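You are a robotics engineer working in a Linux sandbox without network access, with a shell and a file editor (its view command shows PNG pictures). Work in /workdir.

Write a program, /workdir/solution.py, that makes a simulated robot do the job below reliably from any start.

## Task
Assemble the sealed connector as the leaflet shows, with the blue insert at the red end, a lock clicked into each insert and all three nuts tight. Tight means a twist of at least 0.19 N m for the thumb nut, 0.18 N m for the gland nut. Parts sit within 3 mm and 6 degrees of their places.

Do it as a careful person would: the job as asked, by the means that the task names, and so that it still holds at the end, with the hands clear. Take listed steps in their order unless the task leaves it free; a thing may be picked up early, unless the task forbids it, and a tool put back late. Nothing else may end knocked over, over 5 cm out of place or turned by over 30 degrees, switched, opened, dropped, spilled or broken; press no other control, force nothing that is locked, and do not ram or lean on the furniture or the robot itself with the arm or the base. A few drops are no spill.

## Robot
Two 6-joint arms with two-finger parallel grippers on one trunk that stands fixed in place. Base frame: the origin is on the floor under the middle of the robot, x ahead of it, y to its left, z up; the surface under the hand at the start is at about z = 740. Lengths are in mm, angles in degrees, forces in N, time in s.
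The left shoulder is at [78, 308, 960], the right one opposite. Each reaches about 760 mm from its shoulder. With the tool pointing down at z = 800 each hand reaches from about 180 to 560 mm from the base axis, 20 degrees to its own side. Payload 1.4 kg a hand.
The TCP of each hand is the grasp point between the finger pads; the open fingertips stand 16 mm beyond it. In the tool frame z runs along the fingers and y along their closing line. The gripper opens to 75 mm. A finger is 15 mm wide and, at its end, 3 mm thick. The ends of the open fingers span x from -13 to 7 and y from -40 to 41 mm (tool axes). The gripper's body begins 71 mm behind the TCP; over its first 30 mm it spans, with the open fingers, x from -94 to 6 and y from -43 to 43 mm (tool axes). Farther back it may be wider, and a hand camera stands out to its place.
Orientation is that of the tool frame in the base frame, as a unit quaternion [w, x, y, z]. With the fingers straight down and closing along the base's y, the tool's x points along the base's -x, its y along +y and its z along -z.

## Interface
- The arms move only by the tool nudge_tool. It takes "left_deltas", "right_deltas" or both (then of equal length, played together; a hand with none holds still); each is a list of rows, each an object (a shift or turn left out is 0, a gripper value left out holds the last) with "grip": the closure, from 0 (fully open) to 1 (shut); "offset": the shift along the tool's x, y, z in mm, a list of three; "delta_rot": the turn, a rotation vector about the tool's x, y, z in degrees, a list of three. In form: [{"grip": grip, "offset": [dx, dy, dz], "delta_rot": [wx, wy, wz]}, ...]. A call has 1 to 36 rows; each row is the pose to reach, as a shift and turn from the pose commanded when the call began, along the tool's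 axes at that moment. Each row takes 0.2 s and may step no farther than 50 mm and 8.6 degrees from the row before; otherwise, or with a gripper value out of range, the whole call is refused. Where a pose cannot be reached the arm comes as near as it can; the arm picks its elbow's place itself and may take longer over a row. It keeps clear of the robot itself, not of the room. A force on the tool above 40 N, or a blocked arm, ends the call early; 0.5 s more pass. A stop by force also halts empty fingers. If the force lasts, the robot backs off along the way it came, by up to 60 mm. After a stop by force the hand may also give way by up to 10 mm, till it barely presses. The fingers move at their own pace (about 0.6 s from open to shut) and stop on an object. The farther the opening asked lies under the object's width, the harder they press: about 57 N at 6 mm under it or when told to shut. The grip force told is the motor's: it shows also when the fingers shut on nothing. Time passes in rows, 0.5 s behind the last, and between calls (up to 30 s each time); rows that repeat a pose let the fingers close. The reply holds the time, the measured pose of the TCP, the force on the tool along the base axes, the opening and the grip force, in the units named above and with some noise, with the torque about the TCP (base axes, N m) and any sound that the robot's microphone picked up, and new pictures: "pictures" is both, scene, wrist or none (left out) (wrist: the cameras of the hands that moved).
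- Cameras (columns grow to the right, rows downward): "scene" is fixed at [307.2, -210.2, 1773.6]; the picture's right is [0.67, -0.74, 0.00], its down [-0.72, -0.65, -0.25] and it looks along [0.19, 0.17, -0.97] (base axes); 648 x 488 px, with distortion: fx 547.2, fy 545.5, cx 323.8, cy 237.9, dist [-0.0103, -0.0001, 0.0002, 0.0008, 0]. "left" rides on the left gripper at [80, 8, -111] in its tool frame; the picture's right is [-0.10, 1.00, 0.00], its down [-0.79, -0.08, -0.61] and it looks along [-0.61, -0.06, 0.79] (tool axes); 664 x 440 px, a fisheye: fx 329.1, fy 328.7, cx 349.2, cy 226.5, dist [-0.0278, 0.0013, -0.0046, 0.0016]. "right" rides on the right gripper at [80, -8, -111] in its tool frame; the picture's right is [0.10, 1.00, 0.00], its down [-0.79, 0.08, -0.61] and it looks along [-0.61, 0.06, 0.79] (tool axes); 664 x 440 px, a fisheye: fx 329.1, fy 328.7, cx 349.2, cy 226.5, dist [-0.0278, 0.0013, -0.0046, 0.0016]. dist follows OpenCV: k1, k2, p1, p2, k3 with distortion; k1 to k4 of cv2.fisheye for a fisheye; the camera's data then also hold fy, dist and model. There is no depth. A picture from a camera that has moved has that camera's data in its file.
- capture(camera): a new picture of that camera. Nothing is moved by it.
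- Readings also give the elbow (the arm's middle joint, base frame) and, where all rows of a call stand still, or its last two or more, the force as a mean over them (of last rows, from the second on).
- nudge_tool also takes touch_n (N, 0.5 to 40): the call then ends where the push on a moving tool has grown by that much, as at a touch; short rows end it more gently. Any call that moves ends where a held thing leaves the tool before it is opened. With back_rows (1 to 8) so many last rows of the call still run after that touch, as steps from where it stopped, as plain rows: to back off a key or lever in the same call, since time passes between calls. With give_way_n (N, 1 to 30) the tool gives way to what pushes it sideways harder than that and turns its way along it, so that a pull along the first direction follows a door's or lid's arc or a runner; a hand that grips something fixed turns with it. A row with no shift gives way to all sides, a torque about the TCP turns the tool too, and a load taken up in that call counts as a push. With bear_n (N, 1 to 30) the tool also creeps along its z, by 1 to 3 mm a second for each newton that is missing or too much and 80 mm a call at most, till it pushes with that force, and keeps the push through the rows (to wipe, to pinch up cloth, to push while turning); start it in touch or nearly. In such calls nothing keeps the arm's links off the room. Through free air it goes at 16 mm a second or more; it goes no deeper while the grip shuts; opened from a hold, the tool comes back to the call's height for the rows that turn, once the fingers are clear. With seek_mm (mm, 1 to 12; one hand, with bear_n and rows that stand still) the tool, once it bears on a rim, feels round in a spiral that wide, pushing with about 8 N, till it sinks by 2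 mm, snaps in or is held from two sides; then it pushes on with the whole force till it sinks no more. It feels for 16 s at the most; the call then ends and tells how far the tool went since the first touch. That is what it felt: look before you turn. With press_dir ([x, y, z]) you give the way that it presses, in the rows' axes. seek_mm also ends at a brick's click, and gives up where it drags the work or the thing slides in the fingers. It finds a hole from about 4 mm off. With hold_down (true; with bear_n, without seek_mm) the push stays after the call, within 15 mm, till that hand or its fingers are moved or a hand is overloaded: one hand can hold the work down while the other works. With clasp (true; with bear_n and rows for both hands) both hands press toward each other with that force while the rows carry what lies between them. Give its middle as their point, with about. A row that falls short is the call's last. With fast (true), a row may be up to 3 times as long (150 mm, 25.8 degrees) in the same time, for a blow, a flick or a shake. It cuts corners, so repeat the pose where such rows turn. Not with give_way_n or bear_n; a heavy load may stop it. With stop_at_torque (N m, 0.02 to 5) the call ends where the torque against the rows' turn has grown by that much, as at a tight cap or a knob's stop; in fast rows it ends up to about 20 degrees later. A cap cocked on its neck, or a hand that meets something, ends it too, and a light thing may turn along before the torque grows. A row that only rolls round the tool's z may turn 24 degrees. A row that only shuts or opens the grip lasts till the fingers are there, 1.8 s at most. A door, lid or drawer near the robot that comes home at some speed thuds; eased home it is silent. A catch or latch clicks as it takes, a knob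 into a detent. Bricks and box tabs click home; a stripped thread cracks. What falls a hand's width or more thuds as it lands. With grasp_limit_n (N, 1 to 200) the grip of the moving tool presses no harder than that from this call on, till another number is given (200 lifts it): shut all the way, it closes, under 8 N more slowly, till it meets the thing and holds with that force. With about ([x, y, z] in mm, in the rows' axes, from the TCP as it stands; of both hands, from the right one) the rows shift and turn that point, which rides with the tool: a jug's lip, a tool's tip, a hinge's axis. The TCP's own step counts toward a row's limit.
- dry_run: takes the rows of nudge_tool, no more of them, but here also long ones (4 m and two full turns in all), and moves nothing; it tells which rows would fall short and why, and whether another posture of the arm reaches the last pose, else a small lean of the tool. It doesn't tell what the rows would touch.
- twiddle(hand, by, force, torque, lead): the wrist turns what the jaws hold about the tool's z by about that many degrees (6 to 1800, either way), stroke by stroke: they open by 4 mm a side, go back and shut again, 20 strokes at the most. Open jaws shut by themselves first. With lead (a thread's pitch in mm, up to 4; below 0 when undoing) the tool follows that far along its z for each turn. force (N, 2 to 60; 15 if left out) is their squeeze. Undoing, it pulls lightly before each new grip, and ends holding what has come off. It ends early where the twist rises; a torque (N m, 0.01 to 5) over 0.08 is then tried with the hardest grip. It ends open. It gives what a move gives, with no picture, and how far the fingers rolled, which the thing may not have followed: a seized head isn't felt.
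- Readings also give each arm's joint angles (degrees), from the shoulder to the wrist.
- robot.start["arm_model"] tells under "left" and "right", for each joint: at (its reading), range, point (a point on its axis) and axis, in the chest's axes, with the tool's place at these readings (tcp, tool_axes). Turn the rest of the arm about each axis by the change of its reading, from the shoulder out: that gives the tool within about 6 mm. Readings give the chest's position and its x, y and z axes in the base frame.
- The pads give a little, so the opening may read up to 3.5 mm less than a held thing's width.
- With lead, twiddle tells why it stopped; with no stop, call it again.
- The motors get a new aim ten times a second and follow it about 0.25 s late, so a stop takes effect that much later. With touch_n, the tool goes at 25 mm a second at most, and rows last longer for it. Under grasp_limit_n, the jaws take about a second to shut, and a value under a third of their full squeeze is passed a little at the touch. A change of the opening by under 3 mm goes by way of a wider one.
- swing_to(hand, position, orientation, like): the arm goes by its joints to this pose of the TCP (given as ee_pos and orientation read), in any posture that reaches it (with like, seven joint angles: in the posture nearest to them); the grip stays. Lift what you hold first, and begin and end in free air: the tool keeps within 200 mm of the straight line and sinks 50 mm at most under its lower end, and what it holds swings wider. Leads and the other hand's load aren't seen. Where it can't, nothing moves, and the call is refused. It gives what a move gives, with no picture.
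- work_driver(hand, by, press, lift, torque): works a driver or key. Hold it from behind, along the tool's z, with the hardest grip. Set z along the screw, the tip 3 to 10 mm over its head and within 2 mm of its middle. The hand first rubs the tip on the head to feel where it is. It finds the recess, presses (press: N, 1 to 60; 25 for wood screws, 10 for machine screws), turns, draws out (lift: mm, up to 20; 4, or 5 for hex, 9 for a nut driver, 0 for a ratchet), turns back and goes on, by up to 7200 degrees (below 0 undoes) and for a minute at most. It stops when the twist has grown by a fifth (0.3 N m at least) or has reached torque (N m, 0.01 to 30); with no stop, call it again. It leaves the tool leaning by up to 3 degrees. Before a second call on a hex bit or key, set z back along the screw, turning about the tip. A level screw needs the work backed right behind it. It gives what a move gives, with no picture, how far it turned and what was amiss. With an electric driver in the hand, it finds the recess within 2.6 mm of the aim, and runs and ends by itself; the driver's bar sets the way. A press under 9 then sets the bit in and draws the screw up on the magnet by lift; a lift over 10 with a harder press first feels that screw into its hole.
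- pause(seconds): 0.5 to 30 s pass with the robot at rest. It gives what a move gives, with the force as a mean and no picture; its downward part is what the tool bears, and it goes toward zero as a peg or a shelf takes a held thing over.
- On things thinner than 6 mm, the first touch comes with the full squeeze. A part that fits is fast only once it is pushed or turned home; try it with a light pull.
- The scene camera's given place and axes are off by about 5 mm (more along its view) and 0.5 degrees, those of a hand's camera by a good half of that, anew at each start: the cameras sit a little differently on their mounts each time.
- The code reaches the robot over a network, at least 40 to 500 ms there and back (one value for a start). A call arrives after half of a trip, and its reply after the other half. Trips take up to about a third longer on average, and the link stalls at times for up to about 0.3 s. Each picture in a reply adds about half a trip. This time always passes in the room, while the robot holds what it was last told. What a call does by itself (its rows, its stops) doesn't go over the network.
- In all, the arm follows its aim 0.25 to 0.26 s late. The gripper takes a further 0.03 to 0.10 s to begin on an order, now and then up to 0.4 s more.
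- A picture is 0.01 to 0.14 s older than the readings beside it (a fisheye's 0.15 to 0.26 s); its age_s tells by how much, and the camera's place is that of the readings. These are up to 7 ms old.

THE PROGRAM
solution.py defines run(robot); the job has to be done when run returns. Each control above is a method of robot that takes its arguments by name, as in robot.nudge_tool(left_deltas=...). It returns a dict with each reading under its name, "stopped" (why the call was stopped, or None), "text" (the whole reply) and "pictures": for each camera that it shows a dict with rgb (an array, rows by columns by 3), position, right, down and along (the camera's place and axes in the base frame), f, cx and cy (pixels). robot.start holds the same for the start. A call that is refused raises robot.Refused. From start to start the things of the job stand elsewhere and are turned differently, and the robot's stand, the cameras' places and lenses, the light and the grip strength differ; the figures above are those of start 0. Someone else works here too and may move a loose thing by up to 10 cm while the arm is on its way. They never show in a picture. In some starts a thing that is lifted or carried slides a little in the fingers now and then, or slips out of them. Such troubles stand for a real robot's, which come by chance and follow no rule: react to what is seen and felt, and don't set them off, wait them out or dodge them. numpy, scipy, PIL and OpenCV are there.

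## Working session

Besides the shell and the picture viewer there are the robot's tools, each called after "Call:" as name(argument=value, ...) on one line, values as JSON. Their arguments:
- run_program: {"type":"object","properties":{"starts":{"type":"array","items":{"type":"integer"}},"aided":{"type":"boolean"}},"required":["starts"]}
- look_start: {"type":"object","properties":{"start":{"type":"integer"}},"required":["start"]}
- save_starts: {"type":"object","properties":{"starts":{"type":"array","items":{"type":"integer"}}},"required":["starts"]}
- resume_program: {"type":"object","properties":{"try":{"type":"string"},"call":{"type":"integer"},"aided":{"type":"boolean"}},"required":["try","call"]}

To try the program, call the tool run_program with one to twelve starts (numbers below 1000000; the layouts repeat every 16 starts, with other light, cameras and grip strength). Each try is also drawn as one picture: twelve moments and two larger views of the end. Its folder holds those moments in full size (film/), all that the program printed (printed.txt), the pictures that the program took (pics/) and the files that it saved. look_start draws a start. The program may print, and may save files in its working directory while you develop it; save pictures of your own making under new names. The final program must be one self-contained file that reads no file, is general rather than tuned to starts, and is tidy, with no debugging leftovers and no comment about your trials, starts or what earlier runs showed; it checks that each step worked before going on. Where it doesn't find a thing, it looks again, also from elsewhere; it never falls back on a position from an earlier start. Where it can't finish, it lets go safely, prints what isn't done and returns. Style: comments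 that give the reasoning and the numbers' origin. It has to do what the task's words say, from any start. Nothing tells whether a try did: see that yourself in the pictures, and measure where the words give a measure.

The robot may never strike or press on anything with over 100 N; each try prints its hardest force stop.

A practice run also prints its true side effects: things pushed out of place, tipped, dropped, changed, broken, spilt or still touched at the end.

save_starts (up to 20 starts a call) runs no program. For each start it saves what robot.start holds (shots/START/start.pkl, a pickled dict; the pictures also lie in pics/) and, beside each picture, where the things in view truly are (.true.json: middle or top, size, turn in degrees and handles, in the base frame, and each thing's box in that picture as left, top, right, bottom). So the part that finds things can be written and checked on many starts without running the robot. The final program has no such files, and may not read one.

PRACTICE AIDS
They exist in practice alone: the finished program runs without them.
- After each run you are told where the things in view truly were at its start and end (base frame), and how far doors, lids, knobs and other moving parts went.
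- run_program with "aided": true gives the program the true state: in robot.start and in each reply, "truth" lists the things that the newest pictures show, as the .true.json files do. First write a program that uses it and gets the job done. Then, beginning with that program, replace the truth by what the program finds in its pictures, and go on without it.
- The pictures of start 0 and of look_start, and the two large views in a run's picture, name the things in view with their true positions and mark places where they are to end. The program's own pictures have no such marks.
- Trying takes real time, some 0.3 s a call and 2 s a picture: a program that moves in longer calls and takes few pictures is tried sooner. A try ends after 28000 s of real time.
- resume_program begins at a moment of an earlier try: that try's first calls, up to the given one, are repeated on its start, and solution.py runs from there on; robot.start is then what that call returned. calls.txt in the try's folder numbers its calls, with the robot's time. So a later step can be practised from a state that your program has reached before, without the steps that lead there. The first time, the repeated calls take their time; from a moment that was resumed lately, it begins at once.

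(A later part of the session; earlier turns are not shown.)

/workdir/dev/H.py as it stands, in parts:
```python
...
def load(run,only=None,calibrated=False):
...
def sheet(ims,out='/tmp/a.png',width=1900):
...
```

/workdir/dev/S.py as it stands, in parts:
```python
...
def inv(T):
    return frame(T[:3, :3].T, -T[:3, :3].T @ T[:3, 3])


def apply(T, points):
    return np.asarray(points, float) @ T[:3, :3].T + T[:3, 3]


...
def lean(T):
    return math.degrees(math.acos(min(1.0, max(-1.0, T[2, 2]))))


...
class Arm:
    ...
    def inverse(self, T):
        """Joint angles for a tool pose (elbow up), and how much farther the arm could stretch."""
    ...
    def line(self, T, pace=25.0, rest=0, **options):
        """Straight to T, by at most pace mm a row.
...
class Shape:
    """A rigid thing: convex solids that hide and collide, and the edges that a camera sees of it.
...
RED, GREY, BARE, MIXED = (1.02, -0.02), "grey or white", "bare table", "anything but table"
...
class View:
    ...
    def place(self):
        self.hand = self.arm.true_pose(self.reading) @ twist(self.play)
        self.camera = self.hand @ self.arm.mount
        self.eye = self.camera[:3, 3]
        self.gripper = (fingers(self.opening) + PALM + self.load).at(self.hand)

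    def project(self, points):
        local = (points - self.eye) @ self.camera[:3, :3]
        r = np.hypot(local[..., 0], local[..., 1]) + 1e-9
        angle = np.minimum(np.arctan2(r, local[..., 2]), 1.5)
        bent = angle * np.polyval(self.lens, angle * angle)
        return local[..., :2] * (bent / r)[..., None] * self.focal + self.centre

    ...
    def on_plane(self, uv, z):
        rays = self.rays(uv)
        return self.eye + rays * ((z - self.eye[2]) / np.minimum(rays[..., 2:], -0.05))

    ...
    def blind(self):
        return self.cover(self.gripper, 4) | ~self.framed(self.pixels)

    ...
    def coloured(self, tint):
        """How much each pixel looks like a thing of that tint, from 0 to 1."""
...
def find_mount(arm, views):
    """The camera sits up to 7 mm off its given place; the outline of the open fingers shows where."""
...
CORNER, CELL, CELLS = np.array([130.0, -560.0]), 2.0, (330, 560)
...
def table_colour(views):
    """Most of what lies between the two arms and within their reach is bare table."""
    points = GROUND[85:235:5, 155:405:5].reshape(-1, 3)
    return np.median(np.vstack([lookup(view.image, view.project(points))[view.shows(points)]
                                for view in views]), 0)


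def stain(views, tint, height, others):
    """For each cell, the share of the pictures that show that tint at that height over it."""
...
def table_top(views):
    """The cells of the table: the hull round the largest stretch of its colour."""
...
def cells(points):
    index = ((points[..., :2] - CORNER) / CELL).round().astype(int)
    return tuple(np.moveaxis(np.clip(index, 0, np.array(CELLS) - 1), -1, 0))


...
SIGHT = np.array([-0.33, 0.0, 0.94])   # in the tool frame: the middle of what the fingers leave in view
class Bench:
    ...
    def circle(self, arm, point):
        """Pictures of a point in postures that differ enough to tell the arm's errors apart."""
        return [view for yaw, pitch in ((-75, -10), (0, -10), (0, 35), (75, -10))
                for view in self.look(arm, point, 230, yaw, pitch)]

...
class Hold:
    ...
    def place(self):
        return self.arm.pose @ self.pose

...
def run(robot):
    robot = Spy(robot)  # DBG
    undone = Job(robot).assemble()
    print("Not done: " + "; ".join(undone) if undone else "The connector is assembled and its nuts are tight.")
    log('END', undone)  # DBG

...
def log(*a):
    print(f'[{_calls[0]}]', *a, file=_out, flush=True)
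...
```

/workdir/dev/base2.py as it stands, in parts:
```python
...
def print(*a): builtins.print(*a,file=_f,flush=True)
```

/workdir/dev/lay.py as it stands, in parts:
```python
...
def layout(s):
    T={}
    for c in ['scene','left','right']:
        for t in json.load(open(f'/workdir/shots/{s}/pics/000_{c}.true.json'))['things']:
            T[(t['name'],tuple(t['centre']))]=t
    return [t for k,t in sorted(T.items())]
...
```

```bash
cd /workdir; cat dev/H.py dev/d2.py dev/d4.py dev/show.py dev/lg.sh dev/build.py; ls runs/023_start2 | head -20; ls runs/023_start2/ | wc -l
```

```text
import os,sys,pickle,glob,time,subprocess
os.environ['OFFLINE']='1'
subprocess.run([sys.executable,'/workdir/dev/build.py','lib'])
sys.path.insert(0,'/workdir/dev')
import S
from S import *
class Fake:
    def __init__(s,start): s.start=start; s.truth=start.get('truth')
def records(run):
    f=open(f'/workdir/runs/{run}/views.pkl','rb')
    while True:
        try: yield pickle.load(f)
        except EOFError: return
def load(run,only=None,calibrated=False):
    robot=Fake(pickle.load(open(f'/workdir/runs/{run}/start.pkl','rb')))
    arms={s:Arm(robot,s) for s in('left','right')}; views=[]
    for i,v in enumerate(records(run)):
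        if only is not None and i not in only: views.append(None); continue
        a=arms[v['side']]; a.reading=v['reading']; a.opening=v['opening']
        if calibrated: a.correct(v['errors']); a.mount=v['mount']
        d=dict(v['data']); d['rgb']=cv2.imdecode(d['rgb'],1)
        w=View(d,a); w.truth=v['truth']; w.call=v['call']; w.rec=v; views.append(w)
    return robot,arms,views
def tpose(t):
    return frame(rot(0,0,t['yaw']),[*t['centre'][:2],t['foot_top_z'][0]])
def overlay(view,items,scale=3,pad=25,box=None):
    """items: (shape,pose) ; crop round them"""
    U=[]
    for shape,pose in items:
        p,_=shape.edges(apply(inv(pose),view.eye)); U.append(view.project(apply(pose,p)))
    A=np.vstack(U) if U else None
    x0,y0,x1,y1=box or (*np.maximum(A.min(0)-pad,0).astype(int),*np.minimum(A.max(0)+pad,view.size).astype(int))
    im=view.data['rgb'][y0:y1,x0:x1,::-1]
    if im.size==0: return np.zeros((10,10,3),np.uint8)
    im=cv2.resize(im,None,fx=scale,fy=scale,interpolation=cv2.INTER_CUBIC)
    for k,uv in enumerate(U):
        for u in (uv-[x0,y0]+.5)*scale-.5: cv2.circle(im,tuple((u*16).astype(int)),12,[(0,255,0),(255,0,255),(255,255,0)][k%3],-1,cv2.LINE_AA,4)
    return im
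def sheet(ims,out='/tmp/a.png',width=1900):
    rows=[[]]
    for i in ims:
        i=i[:,:width]
        if sum(j.shape[1]+4 for j in rows[-1])+i.shape[1]>width: rows.append([])
        rows[-1].append(i)
    H=sum(max(j.shape[0] for j in r)+4 for r in rows if r); M=np.zeros((H,max(sum(j.shape[1]+4 for j in r) for r in rows),3),np.uint8); y=0
    for r in rows:
        if not r: continue
        x=0
        for j in r: M[y:y+j.shape[0],x:x+j.shape[1]]=j; x+=j.shape[1]+4
        y+=max(j.shape[0] for j in r)+4
    cv2.imwrite(out,M)
RUNS=[f'005_start{s}' for s in (0,1,2,3,4,5,6,9,12,13,14,15)]
def dims(make,g,obs,its=6,fixed=(),prior=1.0,verbose=True):
    """obs: list of dict(views,pose,spread,prior,margin); joint fit of shape numbers"""
    keys=[k for k in g if k not in fixed]
    for it in range(its):
        A=np.zeros((len(keys),)*2);b=np.zeros(len(keys)); sh=make(g); sc=[]
        alt=[make({**g,k:g[k]+.003}) for k in keys]
        for o in obs:
            f=Fit(o['views'],sh,o['pose'],o['spread'],prior=o['prior'],windows=(3,2,1.5) if it else (5,3.5,2.5,2),margin=o.get('margin',1.0)); o['pose']=P=f.pose; sc.append(f.score); o['score']=f.score
            if f.score<o.get('least',.4): continue
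            Jp=[];Jg=[];M=[];W=[]; c=apply(P,f.pivot)
            for v in o['views']:
                eye=apply(inv(P),v.eye); E=lambda s:Shape((),s.points,s.tangents,s.rounds).edges(eye)
                p,t=E(sh); vis=~sh.hides(p,eye); p=apply(P,p); vis&=v.shows(p) if o.get('margin',1) else True
                if not vis.any(): continue
                uv,n=v.normals(p,t@P[:3,:3].T); w=3 if it<its-2 else 2; m,con=v.find_edges(uv,n,w)
                sl=np.stack([((v.project(p+.05*a)-uv)*n).sum(1)/.05 for a in np.eye(3)],1)
                Jp.append(np.c_[sl,np.radians(np.cross(p-c,sl))])
                Jg.append(np.stack([((apply(P,q)-p)*sl).sum(1)/.003 if len(q:=E(s)[0])==len(p) else 0*m for s in alt],1))
                M.append(m);W.append(vis*np.clip(con/FAINT-.8,0,1)/(1+(m/(.3*w))**2))
            Jp,Jg,M,W=np.vstack(Jp),np.vstack(Jg),np.concatenate(M),np.concatenate(W)
            St=np.diag(1/np.array(o['spread'],float)**2); back=np.r_[apply(o['prior'],f.pivot)-c,rotvec(o['prior'][:3,:3]@P[:3,:3].T)]
            Hpp=Jp.T@(Jp*W[:,None])+St;Hpg=Jp.T@(Jg*W[:,None]);K=np.linalg.solve(Hpp,Hpg)
            A+=Jg.T@(Jg*W[:,None])-Hpg.T@K;b+=Jg.T@(W*M)-K.T@(Jp.T@(W*M)+St@back)
        x=np.linalg.solve(A+prior*np.eye(len(keys)),b)
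        for k,d in zip(keys,x): g[k]+=float(d)
        if verbose and it in(0,its-2,its-1): print({k:round(x,2) for k,x in g.items()},'score',np.round(np.percentile(sc,[10,50,90]),2))
    return g
from H import *
def prep(run):
    robot,arms,views=load(run)
    for a in arms.values():
        vs=[v for v in views if v.arm is a]; find_mount(a,vs); a.table_colour=table_colour(vs[:3])
    T={(t['name'],tuple(t['centre'])):t for v in views for t in v.truth}
    return robot,arms,views,list(T.values())
if __name__=='__main__':
  for run in RUNS[int(sys.argv[1])::2]:
    robot,arms,views,T=prep(run); P=tpose([t for t in T if t['name']=='connector shell'][0]); out=[]; t0=time.time()
    for i in (1,2,8,9):
        f=search([views[i]],SHELL,Shape(),1,6)
        out.append(' '.join(f'{m:.2f}@{norm(p.pose[:2,3]-P[:2,3]):.0f}' for m,p in f[:2]))
    print(run,' | '.join(out),round(time.time()-t0))
from d2 import *
NAMES={'connector shell':SHELL,'insert lock':LOCK,'gasket':GASKET,'connector hood':HOOD,'thumb nut':THUMB_NUT,'gland nut':GLAND_NUT}
NAMES.update({k.name.replace(' ',' contact '):k for k in INSERTS})
def report(run,T,shell,parts,t0):
    out=[]; T=[t for t in T if t['name'] in NAMES]; used=set()
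    for p in [shell]+parts:
        c=[t for t in T if NAMES[t['name']] is p.kind]; t=min(c,key=lambda t:norm(np.array(t['centre'])[:2]-p.middle[:2])); used.add(id(t))
        e=p.middle-t['centre']; dy=(heading(p.pose)-t['yaw']+180)%360-180 if p.kind is SHELL else (heading(p.pose)-t['yaw']+90)%180-90
        if p.kind.turns==ROUND or t['tilt']>45: dy=0
        out.append((norm(e[:2]),abs(e[2]),abs(dy),abs(lean(p.pose)-t['tilt']),p.kind.name))
    A=np.array([o[:4] for o in out])
    print(run,len(parts),'med',np.median(A,0).round(1),'bad',[(o[4],*np.round(o[:4]).tolist()) for o in out if o[0]>6 or o[1]>4 or o[2]>6 or o[3]>6],'miss',[(t['name'],t['centre']) for t in T if id(t) not in used],round(time.time()-t0),flush=True)
if __name__=='__main__':
  L=[]; S.log=lambda *a:L.append(a)
  for run in sys.argv[1:]:
    robot,arms,views,T=prep(run); t0=time.time(); L.clear()
    print(' '.join(f'{m:.2f}' for m,p,v in glimpses(views))) if os.environ.get('G') else 0; shell,parts=take_stock(list(arms.values()),views); report(run,T,shell,parts,t0)
    print('   ',' '.join(a[1][:3]+':'+','.join(str(x[0]) for x in a[2]) for a in L))
import sys
from H import *
# show.py run scale box|- idx...
run,scale,box=sys.argv[1],float(sys.argv[2]),sys.argv[3]
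idx=[int(i) for i in sys.argv[4:]]
ims=[]
for i,v in enumerate(records(run)):
    if i in idx:
        im=cv2.imdecode(v['data']['rgb'],1)[:,:,::-1]
        if box!='-': x0,y0,x1,y1=map(int,box.split(',')); im=im[y0:y1,x0:x1]
        im=cv2.resize(im,None,fx=scale,fy=scale,interpolation=cv2.INTER_CUBIC); cv2.putText(im,str(i),(3,14),0,.5,(0,255,255),1); ims.append(im)
sheet(ims,width=1600)
#!/bin/bash
# lg.sh run pattern [width]
grep -hE "$2" /workdir/runs/$1/out.txt | sed -E "s/np.float64\(([^)]*)\)/\1/g; s/  +/ /g; s/\[ /[/g; s/\.0([], )])/\1/g; s/\.([] ])/\1/g" | cut -c1-${3:-170}
import sys,glob,re
# build.py [final|dbg] [extra files...] : joins src/*.py into solution.py
mode=sys.argv[1]; extra=sys.argv[2:]
files=sorted(f for f in glob.glob('/workdir/src/*.py') if not f.endswith('z_dbg.py'))
txt=''.join(open(f).read() for f in files)
if mode=='final':
    txt=''.join(l for l in txt.splitlines(True) if not l.rstrip().endswith('# DBG'))
else:
    txt+='\n'+open('/workdir/src/z_dbg.py').read()
for f in extra: txt+='\n'+open(f).read()
open('/workdir/dev/S.py' if mode=='lib' else '/workdir/solution.py','w').write(txt)
calls.txt
film
film.png
out.txt
pics
printed.txt
solution.py
start.pkl
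views.pkl
9
```

```bash
cd /workdir; cat dev/lay.py; ls shots | tr '\n' ' '; ls runs | tr '\n' ' '; cat dev/p1.py
```

```text
import json,pickle
def layout(s):
    T={}
    for c in ['scene','left','right']:
        for t in json.load(open(f'/workdir/shots/{s}/pics/000_{c}.true.json'))['things']:
            T[(t['name'],tuple(t['centre']))]=t
    return [t for k,t in sorted(T.items())]
if __name__=='__main__':
  for s in range(16):
    print(s,' '.join(f"{t['name'].replace(' contact insert','').replace('connector ','').replace('insert ','').replace('gasket rest','rest').replace('lock rack','rack').replace(' nut','').replace('peg tub','tub').replace('clothes ','')}({t['centre'][0]:.0f},{t['centre'][1]:.0f},{t['yaw']:.0f}"+(f",t{t['tilt']}" if t['tilt'] else '')+(f",z{t['foot_top_z'][0]-740:.0f}" if t['foot_top_z'][0]>740.5 else '')+')' for t in layout(s)))
0 1 10 11 12 13 14 15 2 3 4 5 6 7 8 9 002_start0 003_start10 003_start11 003_start7 003_start8 004_start10 005_start0 005_start1 005_start12 005_start13 005_start14 005_start15 005_start2 005_start3 005_start4 005_start5 005_start6 005_start9 006_start13 006_start2 006_start4 006_start9 007_start7 008_start7 009_start7 010_start7 011_start7 012_start7 013_start7 014_start7 015_start7 016_start7 017_start7 018_start7 019_start7 020_start7 021_start7 022_start7 023_start2 023_start4 023_start5 023_start7 # offline planning rehearsal on the true layouts
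from d4 import *
import json
def layout(n):
    T={}
    for f in glob.glob(f'/workdir/shots/{n}/**/*.true.json',recursive=True):
        d=json.load(open(f)); d=d if isinstance(d,list) else d.get('things',d)
        for t in d: T[t['name'],tuple(t['centre'])]=t
    return list(T.values())
class Dry(Job):
    def pick(s,part,move):
        if move.cost==math.inf: raise Setback('inf '+part.kind.name)
        s.hold=Hold(move.arm,part,move.grip,inv(move.grip.pose)); s.out.append(f'{part.kind.name[:3]}:{move.arm.side[0]}{move.grip.pitch}w{move.grip.width:.0f}c{move.cost:.0f}'); return True
    def put(s,goal): s.hold.part.pose=goal; s.hold=None; s.out[-1]+=f'>({goal[0,3]:.0f},{goal[1,3]:.0f})'
S.log=lambda *a:None
for n in map(int,sys.argv[1:]):
    j=Dry(Fake(pickle.load(open(f'/workdir/shots/{n}/start.pkl','rb')))); j.out=[]; t0=time.time()
    for t in layout(n):
        k=NAMES.get(t['name']); P=tpose(t)
        if k is None: j.clutter=np.maximum(j.clutter,heights(block(t['size'][0]/2+2,t['size'][1]/2+2,0,t['size'][2]+4).at(P)))
        elif k is SHELL: j.shell=Part(k,P)
        else: j.parts.append(Part(k,P@k.rests[1] if t['tilt']>45 else raised(P,t['centre'][2]-742.3-P[2,3]+740) if k is GASKET else P))
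    j.bounds=ConvexHull(together(j.things()).corners[:,:2]).equations; j.main=j.arms[1]
    try:
        for k,seat in STEPS:
            j.fetch(k,seat); j.parts.remove(j.hold.part); j.hold=None; j.join(k,seat)
    except Setback as e: j.out.append(f'FAIL {e}')
    print(n,' '.join(o for o in j.out if '>' in o or 'FAIL' in o or not re.search(r':r-?[05]w\d+c[0-4]$',o)),round(time.time()-t0),flush=True) if (re:=__import__('re')) else 0
```

```bash
cd /workdir/dev; cat > lay2.py <<'E'
from lay import layout
import cv2,numpy as np
S=0.9; im=np.full((int(900*S),int(1400*S),3),255,np.uint8)
P=lambda x,y:(int((700-y)*S),int((900-x)*S))
for x in range(0,901,100): cv2.line(im,P(x,-700),P(x,700),(220,220,220)); cv2.putText(im,str(x),P(x,690),0,.4,(0,0,0))
for y in range(-700,701,100): cv2.line(im,P(0,y),P(900,y),(220,220,220)); cv2.putText(im,str(y),P(10,y),0,.4,(0,0,0))
col={'shell':(0,0,0),'hood':(120,120,120),'thumb':(200,0,200),'gland':(0,120,255),'insert lock':(0,0,255),'contact':(255,100,0)}
import collections
R=collections.defaultdict(list)
for s in range(16):
    for t in layout(s):
        c=next((v for k,v in col.items() if k in t['name']),(0,160,160) if t['name']=='gasket' else None); x,y=t['centre'][:2]; R[t['name']].append((x,y))
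        if c is None: cv2.putText(im,t['name'][:2],P(x,y),0,.3,(0,170,0))
        else: cv2.circle(im,P(x,y),7 if 'shell' in t['name'] else 4,c,-1)
for y in(-300,300): cv2.circle(im,P(60,y),int(470*S),(200,200,255))
cv2.imwrite('/tmp/a.png',im)
for k,v in R.items(): print(k,len(v),np.min(v,0).round(),np.max(v,0).round())
E
python lay2.py
```

```text
blue contact insert 16 [432.  17.] [692. 123.]
clothes peg 7 [300. 330.] [400. 480.]
connector hood 16 [ 486. -286.] [634. -29.]
connector shell 16 [462. -84.] [583.  37.]
gasket 16 [ 268. -131.] [488. 161.]
gasket rest 14 [ 341. -115.] [393.  35.]
gland nut 16 [ 240. -277.] [384. -16.]
green contact insert 16 [473.  -4.] [676. 206.]
insert lock 64 [273.  29.] [637. 344.]
thumb nut 32 [ 234. -343.] [471.  -4.]
white contact insert 16 [238.   2.] [531. 193.]
yellow contact insert 16 [310.  -2.] [506. 205.]
peg tub 7 [300. 205.] [350. 355.]
lock rack 4 [410. 157.] [460. 257.]
```

View /tmp/a.png

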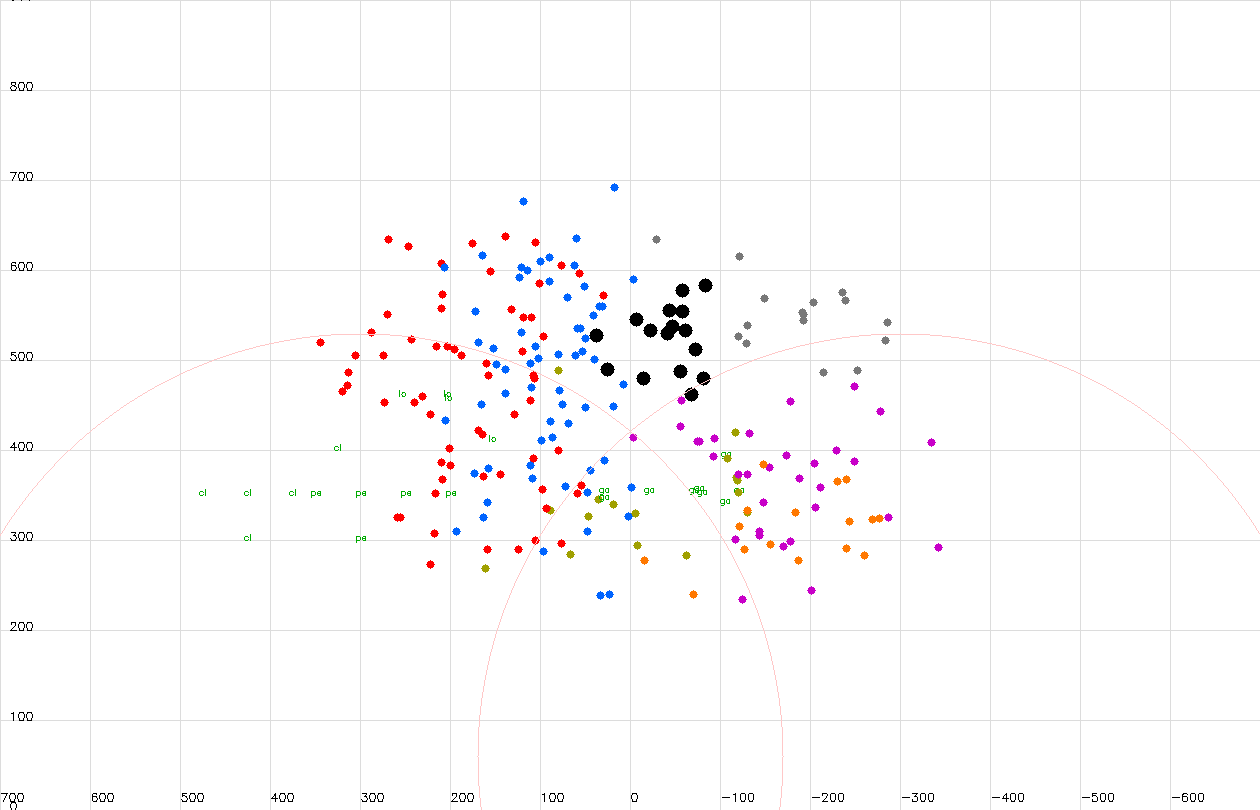

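```bash
cd /workdir/dev; export OMP_NUM_THREADS=1; cat > e1.py <<'E'
from H import *
for run,n in(('005_start2',14),('023_start2',20)):
    robot,arms,views=load(run,range(n))
    for v in views[:n]:
        if v is None: continue
        T=v.hand; c=v.on_plane(np.array([[349,150.],[349,20],[349,260]]),740)[:,:2].round()
        print(run[:3],v.arm.side[0],T[:3,3].round(),'lean',round(180-lean(T)),'q',v.arm.inverse(v.reading)[0].round(),'eye',v.eye.round(),c.tolist())
v=views[0]
cv2.imwrite('/tmp/a.png',np.hstack([v.data['rgb'][:,:,::-1],(v.data['rgb'][:,:,::-1]*~v.blind[...,None])]))
print(v.project(apply(v.hand,v.arm.mount[:3,3]+290*SIGHT)), inv(v.hand)@v.camera)
E
python e1.py | sed 's/\.0//g; s/\. / /g; s/  */ /g'
```

```text
005 l [243 149 931.] lean 6 q [ 32 6 111 68 87 32.] eye [ 175 156 1050.] [[279, 144], [151, 157], [415, 131]]
005 l [383 140 924.] lean 4 q [23 33 75 75 88 23.] eye [ 311 149 1041.] [[423, 134], [297, 146], [560, 121]]
005 l [507 129 914.] lean 10 q [20 53 42 75 93 20.] eye [ 409 138 1010.] [[593, 123], [463, 136], [774, 105]]
005 l [498 -36 880.] lean 19 q [33 52 54 54 89 75.] eye [404 -63 978.] [[569, -42], [476, -109], [687, 44]]
005 l [505 5 865.] lean 35 q [27 48 68 37 68 -4.] eye [427 107 915.] [[582, -124], [477, -11], [886, -449]]
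005 l [459 -53 866.] lean 35 q [ 48 47 68 37 112 5.] eye [349 9 921.] [[595, -102], [478, -11], [881, -326]]
005 l [503 -34 883.] lean 20 q [ 42 52 54 53 92 -76.] eye [516 56 986.] [[524, -100], [586, -4], [451, -215]]
005 r [ 244 -149 932.] lean 6 q [ 32 5 111 68 87 31.] eye [ 176 -158 1050.] [[281, -142], [153, -155], [417, -128]]
005 r [ 382 -139 924.] lean 4 q [23 33 75 75 88 23.] eye [ 312 -147 1040.] [[421, -135], [297, -146], [557, -122]]
005 r [ 509 -129 914.] lean 10 q [20 54 40 77 94 20.] eye [ 412 -136 1010.] [[597, -125], [467, -137], [777, -107]]
005 r [512 -72 887.] lean 10 q [22 50 55 65 89 75.] eye [442 -22 992.] [[562, -90], [485, -7], [655, -191]]
005 r [476 -47 874.] lean 26 q [ 38 46 67 51 111 8.] eye [367 -79 949.] [[584, -41], [473, -103], [772, 64]]
005 r [ 511 -116 877.] lean 27 q [16 45 67 50 69 -7.] eye [ 427 -197 946.] [[583, -21], [473, -98], [791, 125]]
005 r [513 -73 887.] lean 10 q [ 32 50 55 65 90 -75.] eye [ 527 -156 994.] [[522, -24], [564, -128], [472, 99]]
023 l [356 219 902.] lean 10 q [15 28 89 72 90 1.] eye [ 299 241 1025.] [[369, 212], [258, 250], [479, 173]]
023 l [315 26 900.] lean 5 q [47 40 70 75 90 1.] eye [ 272 82 1019.] [[330, 4], [257, 94], [408, -93]]
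023 l [454 65 900.] lean 5 q [31 53 46 76 90 0.] eye [ 380 117 1004.] [[502, 32], [406, 102], [624, -57]]
023 l [457 243 901.] lean 0 q [ 8 42 66 73 90 1.] eye [ 379 260 1013.] [[498, 234], [384, 260], [630, 205]]
023 l [555 236 892.] lean 15 q [ 7 52 50 64 90 1.] eye [450 256 979.] [[643, 221], [520, 247], [834, 181]]
023 l [545 49 881.] lean 25 q [27 54 50 52 90 1.] eye [442 109 949.] [[653, -10], [534, 62], [897, -159]]
023 r [ 364 -210 904.] lean 10 q [16 31 86 74 89 1.] eye [ 309 -233 1027.] [[378, -201], [268, -242], [488, -160]]
023 r [331 -43 902.] lean 0 q [43 34 78 68 90 1.] eye [ 277 -102 1012.] [[361, -9], [283, -97], [452, 92]]
023 r [444 -60 898.] lean 10 q [32 44 62 65 90 1.] eye [ 365 -116 994.] [[506, -18], [408, -91], [642, 83]]
023 r [ 443 -231 899.] lean 0 q [10 38 72 70 90 1.] eye [ 366 -251 1010.] [[485, -221], [373, -250], [616, -187]]
023 r [ 534 -208 893.] lean 15 q [11 46 59 60 90 1.] eye [ 432 -234 980.] [[624, -187], [501, -220], [813, -134]]
023 r [536 -73 882.] lean 25 q [25 48 61 47 90 1.] eye [ 432 -129 949.] [[646, -17], [524, -86], [892, 122]]
023 r [538 -87 889.] lean 10 q [19 58 40 72 89 69.] eye [464 -39 993.] [[592, -104], [510, -25], [693, -203]]
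023 r [522 -83 880.] lean 14 q [25 57 42 66 90 1.] eye [ 430 -132 967.] [[593, -48], [489, -106], [751, 41]]
023 r [493 -98 883.] lean 35 q [25 27 98 20 90 0.] eye [ 379 -159 927.] [[664, -11], [506, -100], [1218, 300]]
023 r [524 -82 890.] lean 10 q [ 30 54 48 69 91 -69.] eye [ 527 -167 996.] [[538, -31], [567, -141], [504, 100]]
023 l [506 -57 900.] lean 25 q [ 44 53 51 52 92 -70.] eye [507 42 995.] [[541, -150], [599, -38], [469, -291]]
023 l [508 -54 883.] lean 30 q [38 55 49 46 90 0.] eye [414 29 939.] [[625, -152], [510, -46], [919, -424]]
023 l [502 -50 882.] lean 35 q [38 47 64 34 90 0.] eye [405 36 928.] [[641, -167], [512, -48], [1065, -557]]
023 l [521 -52 897.] lean 25 q [33 56 46 53 87 70.] eye [417 -66 986.] [[625, -71], [513, -135], [778, 15]]
[359.99947968 120.70072182] [[ -09739224 -0.78681198 -0.60946013 80.21696923]
 [ 0.99524607 -07694581 -05970425 86923031]
 [ 00008061 -0.61237754 0.79056546 -111.75090769]
 [ 0 0 0 1 ]]
```

View /tmp/a.png

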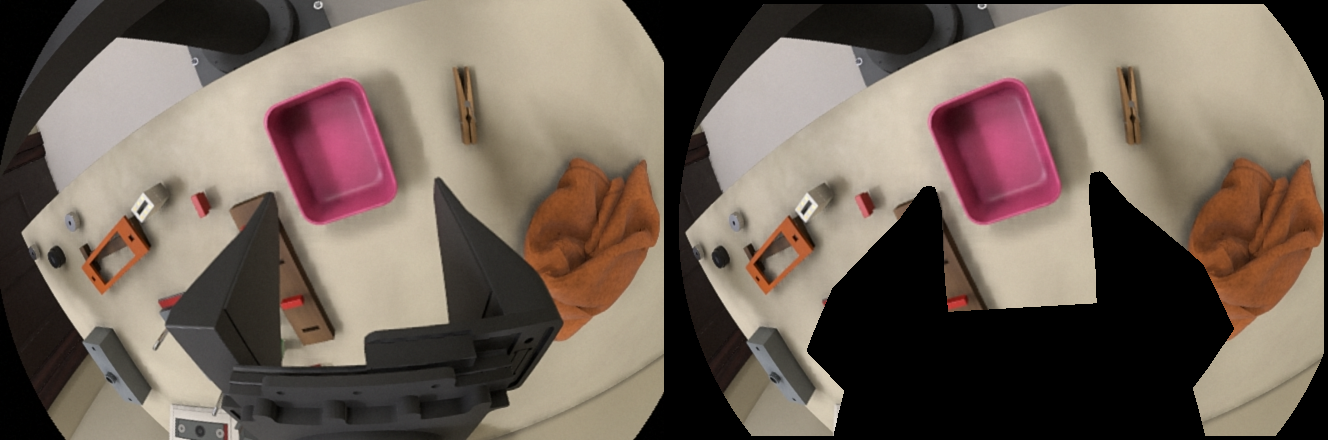

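```bash
cd /workdir; export OMP_NUM_THREADS=1; for s in 5 7 4 2; do echo "== $s"; dev/lg.sh 023_start$s "FOUND" 150 | grep -E "white|hood|thumb|gland"; dev/lg.sh 023_start$s "SETBACK|HUNT" 120 | head -14; done
```

```text
== 5
[26] FOUND hood [(0.91, 563, -148, 743, 0), (0.2, 176, -160, 745, 0)]
[26] FOUND white insert [(0.72, 247, 360, 772, 180), (0.56, 242, 419, 775, 180)]
[26] FOUND gland nut [(0.71, 274, -19, 735, 0), (0.38, 419, -129, 738, 0)]
[26] FOUND thumb nut [(0.89, 335, -207, 739, 0), (0.89, 418, -132, 740, 0)]
[90] HUNT white insert [(0.82, 376, 159, 736, 0)]
[349] SETBACK fit the hood the hood stands 5 mm too high
[378] SETBACK fit the hood the hood stands 4 mm too high
[403] SETBACK fit the hood the hood does not go down
[441] SETBACK fit the hood the hood stands 4 mm too high
[470] SETBACK fit the hood the hood stands 3 mm too high
[499] SETBACK fit the hood the hood stands 3 mm too high
== 7
[26] FOUND hood [(0.95, 548, -189, 746, 1), (0.13, 180, -127, 738, 0)]
[26] FOUND white insert [(0.68, 208, 384, 779, 180), (0.64, 203, 415, 776, 180)]
[26] FOUND gland nut [(0.78, 287, -249, 738, 0), (0.43, 380, -154, 744, 0)]
[26] FOUND thumb nut [(0.96, 380, -156, 746, 0), (0.91, 302, -148, 741, 0)]
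[94] HUNT white insert [(0.4, 146, 556, 784, 178), (0.39, 216, 234, 753, 90), (0.34, 149, 534, 748, 90)]
[96] SETBACK fit the white insert the left arm was stopped on its way
[113] HUNT white insert [(0.58, 218, 448, 756, 90), (0.56, 218, 489, 776, 180), (0.56, 224, 406, 750, 90)]
[116] SETBACK fit the white insert the left arm was stopped on its way
[122] HUNT white insert [(0.55, 523, 124, 729, 0), (0.52, 212, 127, 746, 90), (0.48, 529, 118, 743, 90)]
[124] SETBACK fit the white insert the left arm was stopped on its way
[141] HUNT white insert [(0.67, 224, 364, 778, 179), (0.56, 222, 383, 777, 180), (0.55, 199, 457, 750, 90)]
[146] HUNT white insert [(0.17, 211, 522, 740, 0), (0.13, 191, 539, 756, 90), (0.12, 193, 340, 741, 90)]
[148] SETBACK fit the white insert the left arm was stopped on its way
[165] HUNT white insert [(0.72, 221, 433, 776, 180), (0.66, 226, 400, 779, 180), (0.62, 221, 436, 756, 90)]
[172] HUNT white insert [(0.36, 195, 78, 747, 90), (0.33, 211, 279, 744, 1), (0.3, 666, 6, 750, 90)]
[174] SETBACK fit the white insert the left arm was stopped on its way
[191] HUNT white insert [(0.57, 220, 403, 756, 90), (0.57, 225, 373, 773, 180), (0.56, 217, 423, 757, 90)]
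[194] SETBACK fit the white insert the left arm was stopped on its way
== 4
[26] FOUND hood [(0.91, 575, -238, 740, 1)]
[26] FOUND white insert [(0.58, 224, 490, 773, 180), (0.49, 222, 509, 740, 0)]
[26] FOUND gland nut [(0.71, 289, -127, 743, 0), (0.32, 704, 235, 744, 0)]
[26] FOUND thumb nut [(0.91, 373, -130, 742, 0), (0.86, 384, -207, 740, 0)]
[37] SETBACK fit the blue insert the right arm was stopped on its way
[39] HUNT shell [(0.89, 510, -74, 742, 0), (0.22, 732, -137, 743, 1), (0.16, 715, 219, 743, 0)]
[47] SETBACK fit the blue insert the right arm was stopped on its way
[49] HUNT shell [(0.85, 507, -73, 741, 1), (0.06, 242, 32, 737, 0), (0.02, 670, -83, 739, 1)]
[69] HUNT blue insert [(0.98, 567, -33, 742, 1)]
[114] HUNT white insert [(0.59, 495, 142, 767, 180), (0.51, 231, 118, 741, 90), (0.48, 213, 152, 747, 90)]
[116] SETBACK fit the white insert the left arm was stopped on its way
[135] HUNT white insert [(0.56, 224, 555, 769, 180), (0.56, 231, 467, 752, 90), (0.54, 234, 449, 757, 90)]
[142] HUNT white insert [(0.47, 217, 345, 753, 90), (0.4, 230, 357, 749, 90), (0.38, 678, -114, 752, 90)]
[144] HUNT white insert [(0.63, 675, 231, 755, 92), (0.47, 217, 345, 753, 90), (0.42, 781, -234, 739, 80)]
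[158] HUNT white insert [(0.87, 495, 147, 738, 0), (0.13, 144, -213, 742, 0), (0.09, 154, -120, 736, 0)]
[337] HUNT lock [(0.64, 438, -212, 747, 90)]
[339] HUNT lock [(0.71, 437, -198, 736, 0), (0.3, 746, -18, 754, 0), (0.29, 775, -5, 743, 0)]
[353] SETBACK fit the lock row 1 steps farther than a row can; nothing moved
== 2
[26] FOUND hood [(0.38, 238, 446, 771, 91), (0.37, 212, 489, 738, 1)]
[26] FOUND white insert [(0.72, 210, 396, 781, 180), (0.66, 220, 335, 772, 180)]
[26] FOUND gland nut [(0.34, 225, 345, 740, 0), (0.26, 217, 329, 768, 180)]
[26] FOUND thumb nut [(0.53, 220, 353, 758, 180), (0.37, 220, 333, 741, 0), (0.25, 222, 279, 744, 0)]
[63] HUNT blue insert [(0.64, 315, -1, 795, 180), (0.58, 310, -0, 744, 90), (0.43, 291, -8, 745, 90)]
[65] HUNT blue insert [(0.58, 316, -3, 796, 179), (0.56, 313, -14, 741, 1), (0.31, 341, -23, 776, 179)]
[79] HUNT blue insert [(0.59, 314, -2, 761, 0), (0.58, 320, 1, 742, 1), (0.55, 331, -18, 754, 90)]
[111] HUNT white insert [(0.52, 465, -195, 766, 90), (0.51, 318, 4, 735, 0), (0.42, 443, -202, 750, 90)]
[113] SETBACK fit the white insert the left arm was stopped on its way
[130] HUNT white insert [(0.73, 201, 351, 775, 180), (0.68, 206, 326, 778, 180), (0.62, 201, 355, 750, 90)]
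[132] SETBACK fit the white insert the left arm was stopped on its way
[136] SETBACK fit the white insert the left arm was stopped on its way
[140] SETBACK fit the white insert the left arm was stopped on its way
[144] SETBACK fit the white insert the left arm was stopped on its way
[148] SETBACK fit the white insert the left arm was stopped on its way
```

```bash
cd /workdir; grep -h "out of reach" runs/023_start*/out.txt | sed -E "s/  +/ /g" | cut -c1-330 | awk '!s[substr($0,index($0,"at"),22)]++' | head -14
```

```text
[113] l 11 at [201.2 383.3 921.2] err [ 7. 4.4 38.9 -11.3 19.5 -0.4] F [1.2 0.4 0.4] w 74.9 left hand out of reach, approached as far as the arm can: row 6 (row 6: the arm would meet the robot's body; short by 13.0 mm and 9.0 degrees) | stops so far: 3, the hardest at 48 N
[132] l 18 at [210.1 386.9 839.9] err [ 10.2 27.1 21. 14.1 -11.6 -23.4] F [-0.1 -1.3 0.3] w 33.0 left hand out of reach, approached as far as the arm can: row 14 (row 14: the arm would meet the robot's body; short by 10.0 mm and 7.0 degrees) | stops so far: 3, the hardest at 48 N
[136] l 18 at [201.1 372.9 845.5] err [ 1.2 13. 6.6 7.6 -5.7 -12.1] F [0.1 0.8 0.5] w 33.0 left hand out of reach, approached as far as the arm can: row 16 (row 16: the arm would meet the robot's body; short by 7.0 mm and 7.0 degrees) | stops so far: 3, the hardest at 48 N
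[140] l 18 at [201.4 373.1 846.3] err [ 1.5 13.2 7.4 7.4 -5.5 -11.6] F [0.9 0.4 0.2] w 33.0 left hand out of reach, approached as far as the arm can: row 16 (row 16: the arm would meet the robot's body; short by 7.0 mm and 7.0 degrees) | stops so far: 3, the hardest at 48 N
[144] l 18 at [200.7 373.5 845.9] err [ 0.9 13.7 7. 7.5 -5.8 -12.3] F [0.4 0.1 1.3] w 33.0 left hand out of reach, approached as far as the arm can: row 16 (row 16: the arm would meet the robot's body; short by 8.0 mm and 8.0 degrees) | stops so far: 3, the hardest at 48 N
[148] l 18 at [201.7 372.4 845. ] err [ 1.8 12.6 6. 7. -5.3 -11.3] F [ 0.2 -0.4 0.3] w 33.0 left hand out of reach, approached as far as the arm can: row 16 (row 16: the arm would meet the robot's body; short by 7.0 mm and 6.0 degrees) | stops so far: 3, the hardest at 48 N
[116] l 10 at [205.6 460.6 884.9] err [-0.2 0.7 2.5 -1.3 1.1 -0.3] F [0.5 0.7 0.6] w 75.0 left hand out of reach, approached as far as the arm can: row 7 (row 7: the arm would meet the robot's body; short by 3.0 mm and 1.0 degrees)
[352] r 6 at [280.3 18.9 808.7] err [-3.5 -1.2 7.1 8.6 0.3 -2. ] F [0.2 2. 7.5] w 22.7 right hand out of reach, approached as far as the arm can: row 5 (row 5: joint 4 at its end (1 is at the shoulder); short by 3.0 mm and 6.0 degrees)
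[355] r 15 at [ 417.1 -226.5 810.9] err [-27. -9.2 22.1 -0. -0.4 0.1] F [-1.6 -0.6 1.4] w 22.7 right hand out of reach, approached as far as the arm can: row 12 (row 12: joint 4 at its end (1 is at the shoulder); short by 9.0 mm and 0.0 degrees)
[357] r 15 at [ 418.5 -225.6 812.7] err [-25.6 -8.3 23.9 0.2 -0.9 0.1] F [-3.9 -0.3 0.8] w 22.7 right hand out of reach, approached as far as the arm can: row 12 (row 12: joint 4 at its end (1 is at the shoulder); short by 10.0 mm and 0.0 degrees)
[359] r 16 at [ 396.3 -200.1 834.2] err [-39.4 -14.3 45.6 0.2 -0.4 0.1] F [-2.8 -0.7 0.2] w 22.7 right hand out of reach, approached as far as the arm can: row 11 (row 11: joint 4 at its end (1 is at the shoulder); short by 8.0 mm and 0.0 degrees)
[361] r 16 at [ 404.3 -207.8 832.5] err [-38. -10.2 43.7 0.1 -0.5 0.1] F [ 2.3 -0.2 -0.1] w 22.7 right hand out of reach, approached as far as the arm can: row 12 (row 12: joint 4 at its end (1 is at the shoulder); short by 9.0 mm and 0.0 degrees)
[363] r 15 at [ 420. -223.3 807.3] err [-24.1 -6. 18.4 -0. -0.5 0.5] F [-2. -0.2 0.5] w 22.7 right hand out of reach, approached as far as the arm can: row 12 (row 12: joint 4 at its end (1 is at the shoulder); short by 6.0 mm and 0.0 degrees)
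[364] r 8 at [ 418.6 -222.3 808.4] err [-25.5 -5.1 19.6 0.1 -0.6 -0.2] F [-2.1 -0.3 -0.8] w 22.7 right hand out of reach, approached as far as the arm can: row 5 (row 5: joint 4 at its end (1 is at the shoulder); short by 7.0 mm and 0.0 degrees)
```

```bash
cd /workdir/dev; export OMP_NUM_THREADS=1; cat > d2.py <<'E'
from H import *
def prep(run,n=None):
    n=n or (14 if run<'023' else 20 if run<'024' else int(os.environ.get('N',20)))
    robot,arms,views=load(run,range(n)); views=views[:n]
    for a in arms.values():
        vs=[v for v in views if v.arm is a][:7 if run<'023' else 6]; find_mount(a,vs); a.table_colour=table_colour(vs)
    T={(t['name'],tuple(t['centre'])):t for v in views for t in v.truth}
    return robot,arms,views,list(T.values())
def calibrated(run,n=20,upto=None):
    """survey views under the calibration that the run reached"""
    robot,arms,views=load(run,range(n+12),True)
    views=views[:n]
    for a in arms.values(): a.table_colour=table_colour([v for v in views if v.arm is a][:6])
    for v in views: v.place()
    T={(t['name'],tuple(t['centre'])):t for v in views for t in v.truth}
    return robot,arms,views,list(T.values())
E
cat > e2.py <<'E'
from d2 import *
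ims=[]
for run in sys.argv[1:]:
    robot,arms,views,T=calibrated(run)
    plan=stain(views,GREY,20,Shape()); top=table_top(views)
    im=np.dstack([plan*255,plan*255,plan*255]).astype(np.uint8); im[top==0]//=2; im[top==0,2]+=60
    im=im[::-1,::-1].copy()
    for t in T:
        if 'white' in t['name']:
            i,j=cells(np.array(t['centre'])); cv2.circle(im,(int(CELLS[1]-1-j),int(CELLS[0]-1-i)),16,(0,255,0))
    ims.append(cv2.resize(im,None,fx=1.3,fy=1.3)); print(run,[a.table_colour for a in arms.values()])
sheet(ims,width=1500)
E
python e2.py 023_start7 023_start5 023_start4 023_start2
```

```text
023_start7 [array([169.42914, 158.10619, 138.21742], dtype=float32), array([147.98036 , 137.05162 , 119.179436], dtype=float32)]
023_start5 [array([181.9937 , 168.68114, 154.04518], dtype=float32), array([163.50313, 152.35796, 139.85135], dtype=float32)]
023_start4 [array([169.71991, 156.93707, 135.18184], dtype=float32), array([186.74129, 170.02875, 144.79028], dtype=float32)]
023_start2 [array([167.2892 , 149.55336, 133.15352], dtype=float32), array([151.62277, 139.41681, 121.98592], dtype=float32)]
```

View /tmp/a.png

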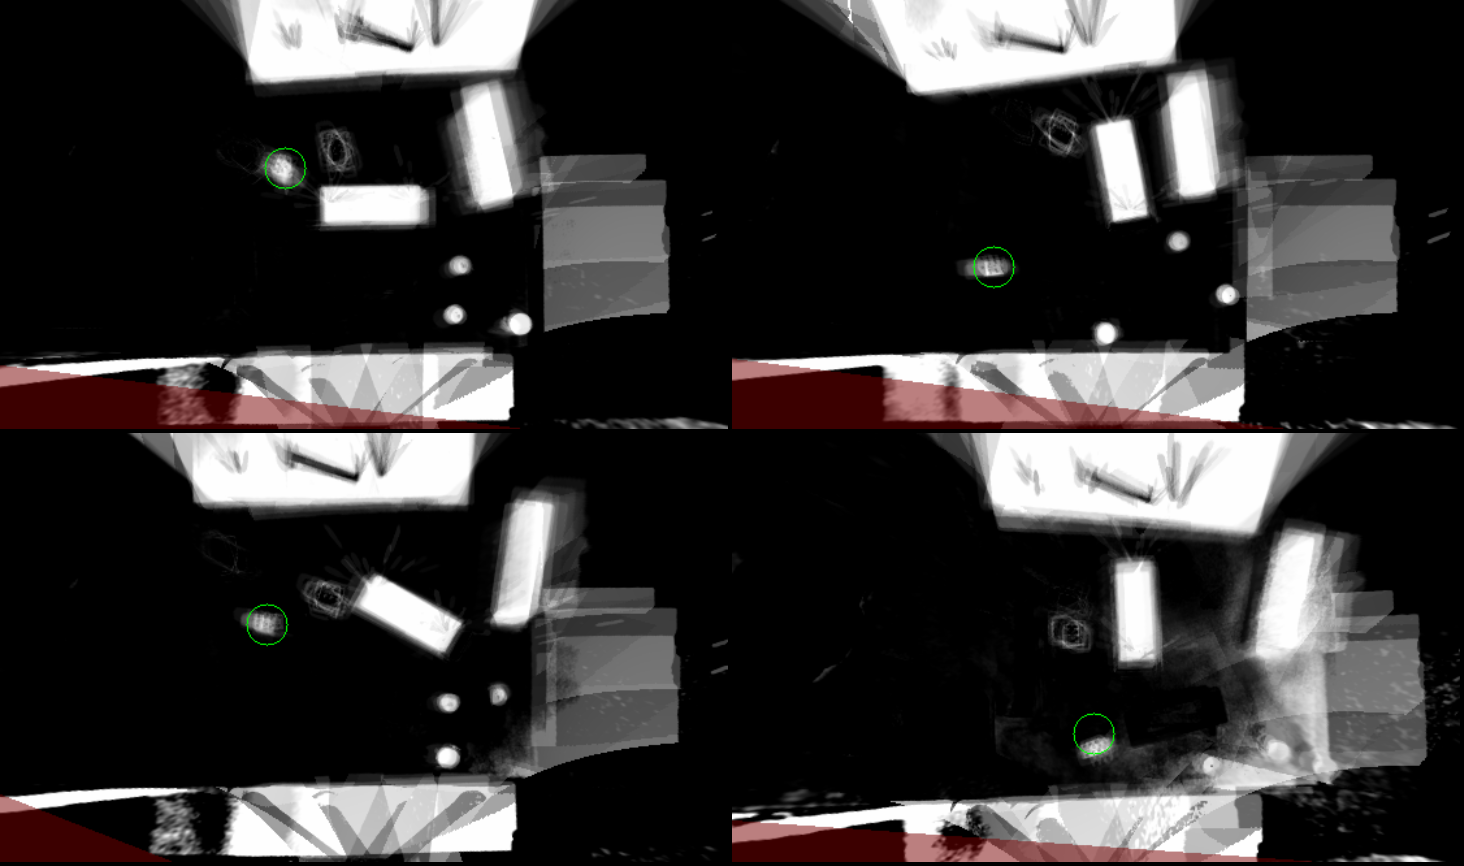

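```bash
cd /workdir/dev; export OMP_NUM_THREADS=1; cat > e3.py <<'E'
from d2 import *
ims=[]
for a in sys.argv[1:]:
    run,idx=a.split(':'); robot,arms,views,T=calibrated(run)
    for i in map(int,idx.split(',')):
        v=views[i]; im=v.data['rgb'][:,:,::-1].copy(); g=(v.coloured(GREY)*255*~v.blind).astype(np.uint8)
        for u in v.project(np.array([(x,y,760.) for x in(320,530) for y in(-300,-470)])): cv2.circle(im,tuple(u.astype(int)),3,(0,255,0),-1)
        ims.append(cv2.resize(np.hstack([im,np.dstack([g]*3)]),None,fx=.56,fy=.56,interpolation=cv2.INTER_AREA))
sheet(ims,width=1500)
E
python e3.py 023_start7:2,6,9,13 023_start2:6,7
```

```text
(no output)
```

View /tmp/a.png

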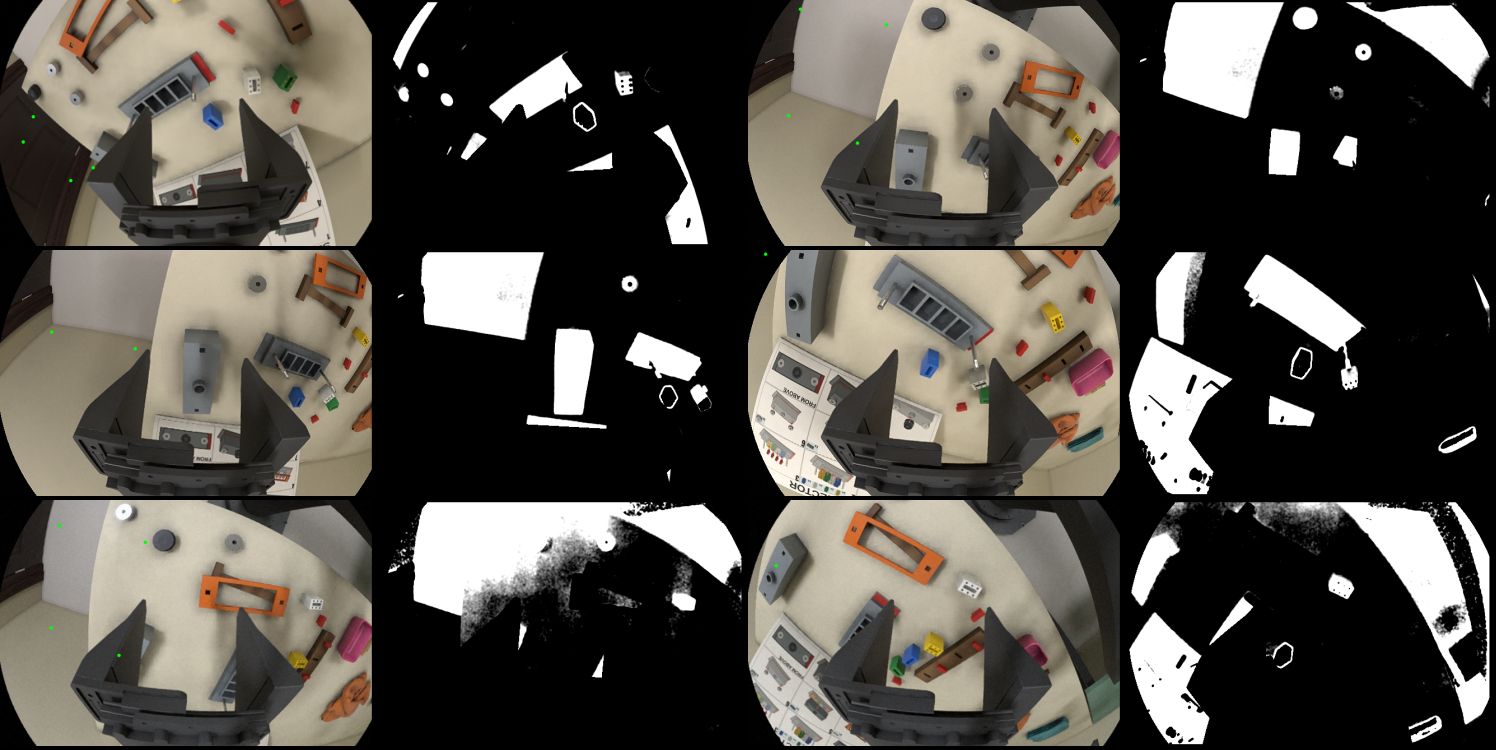

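```bash
cd /workdir/dev; export OMP_NUM_THREADS=1; cat > e4.py <<'E'
from d2 import *
ims=[]
def tints(self,limits,win,floor):
    light = np.log((cv2.GaussianBlur(self.image, (0, 0), 0.9) + 8) / (self.arm.table_colour + 8))
    tints = (light[..., ::2] - light[..., 1:2]).astype(np.float32)
    lit=(light[...,1]>-0.8)&~self.blind&(np.abs(tints.sum(2))<.15)
    for limit in limits:
        table = (lit&(np.abs(cv2.blur(tints, (5, 5)) @ [-1, 1]) < limit))[..., None].astype(np.float32)
        tints -= cv2.blur(tints * table, (win, win)) / (cv2.blur(table, (win, win))[..., None] + floor)
    return tints,light[...,1]
for a in sys.argv[1:]:
    run,idx=a.split(':'); robot,arms,views,T=calibrated(run)
    for i in map(int,idx.split(',')):
        v=views[i]; row=[]
        for lim in((),(.06,.03),(.05,.05,.04,.04,.03)):
            t,l=tints(v,lim,121,.02); b=t@[-1,1]
            row.append(cv2.applyColorMap(np.clip(128+b*800,0,255).astype(np.uint8),cv2.COLORMAP_JET)*~v.blind[...,None])
        row.append(cv2.applyColorMap(np.clip(200+l*150,0,255).astype(np.uint8),cv2.COLORMAP_JET))
        ims.append(cv2.resize(np.hstack(row),None,fx=.56,fy=.56,interpolation=cv2.INTER_AREA))
sheet(ims,width=1500)
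E
python e4.py 023_start2:6,7,13 023_start7:6
```

```text
(no output)
```

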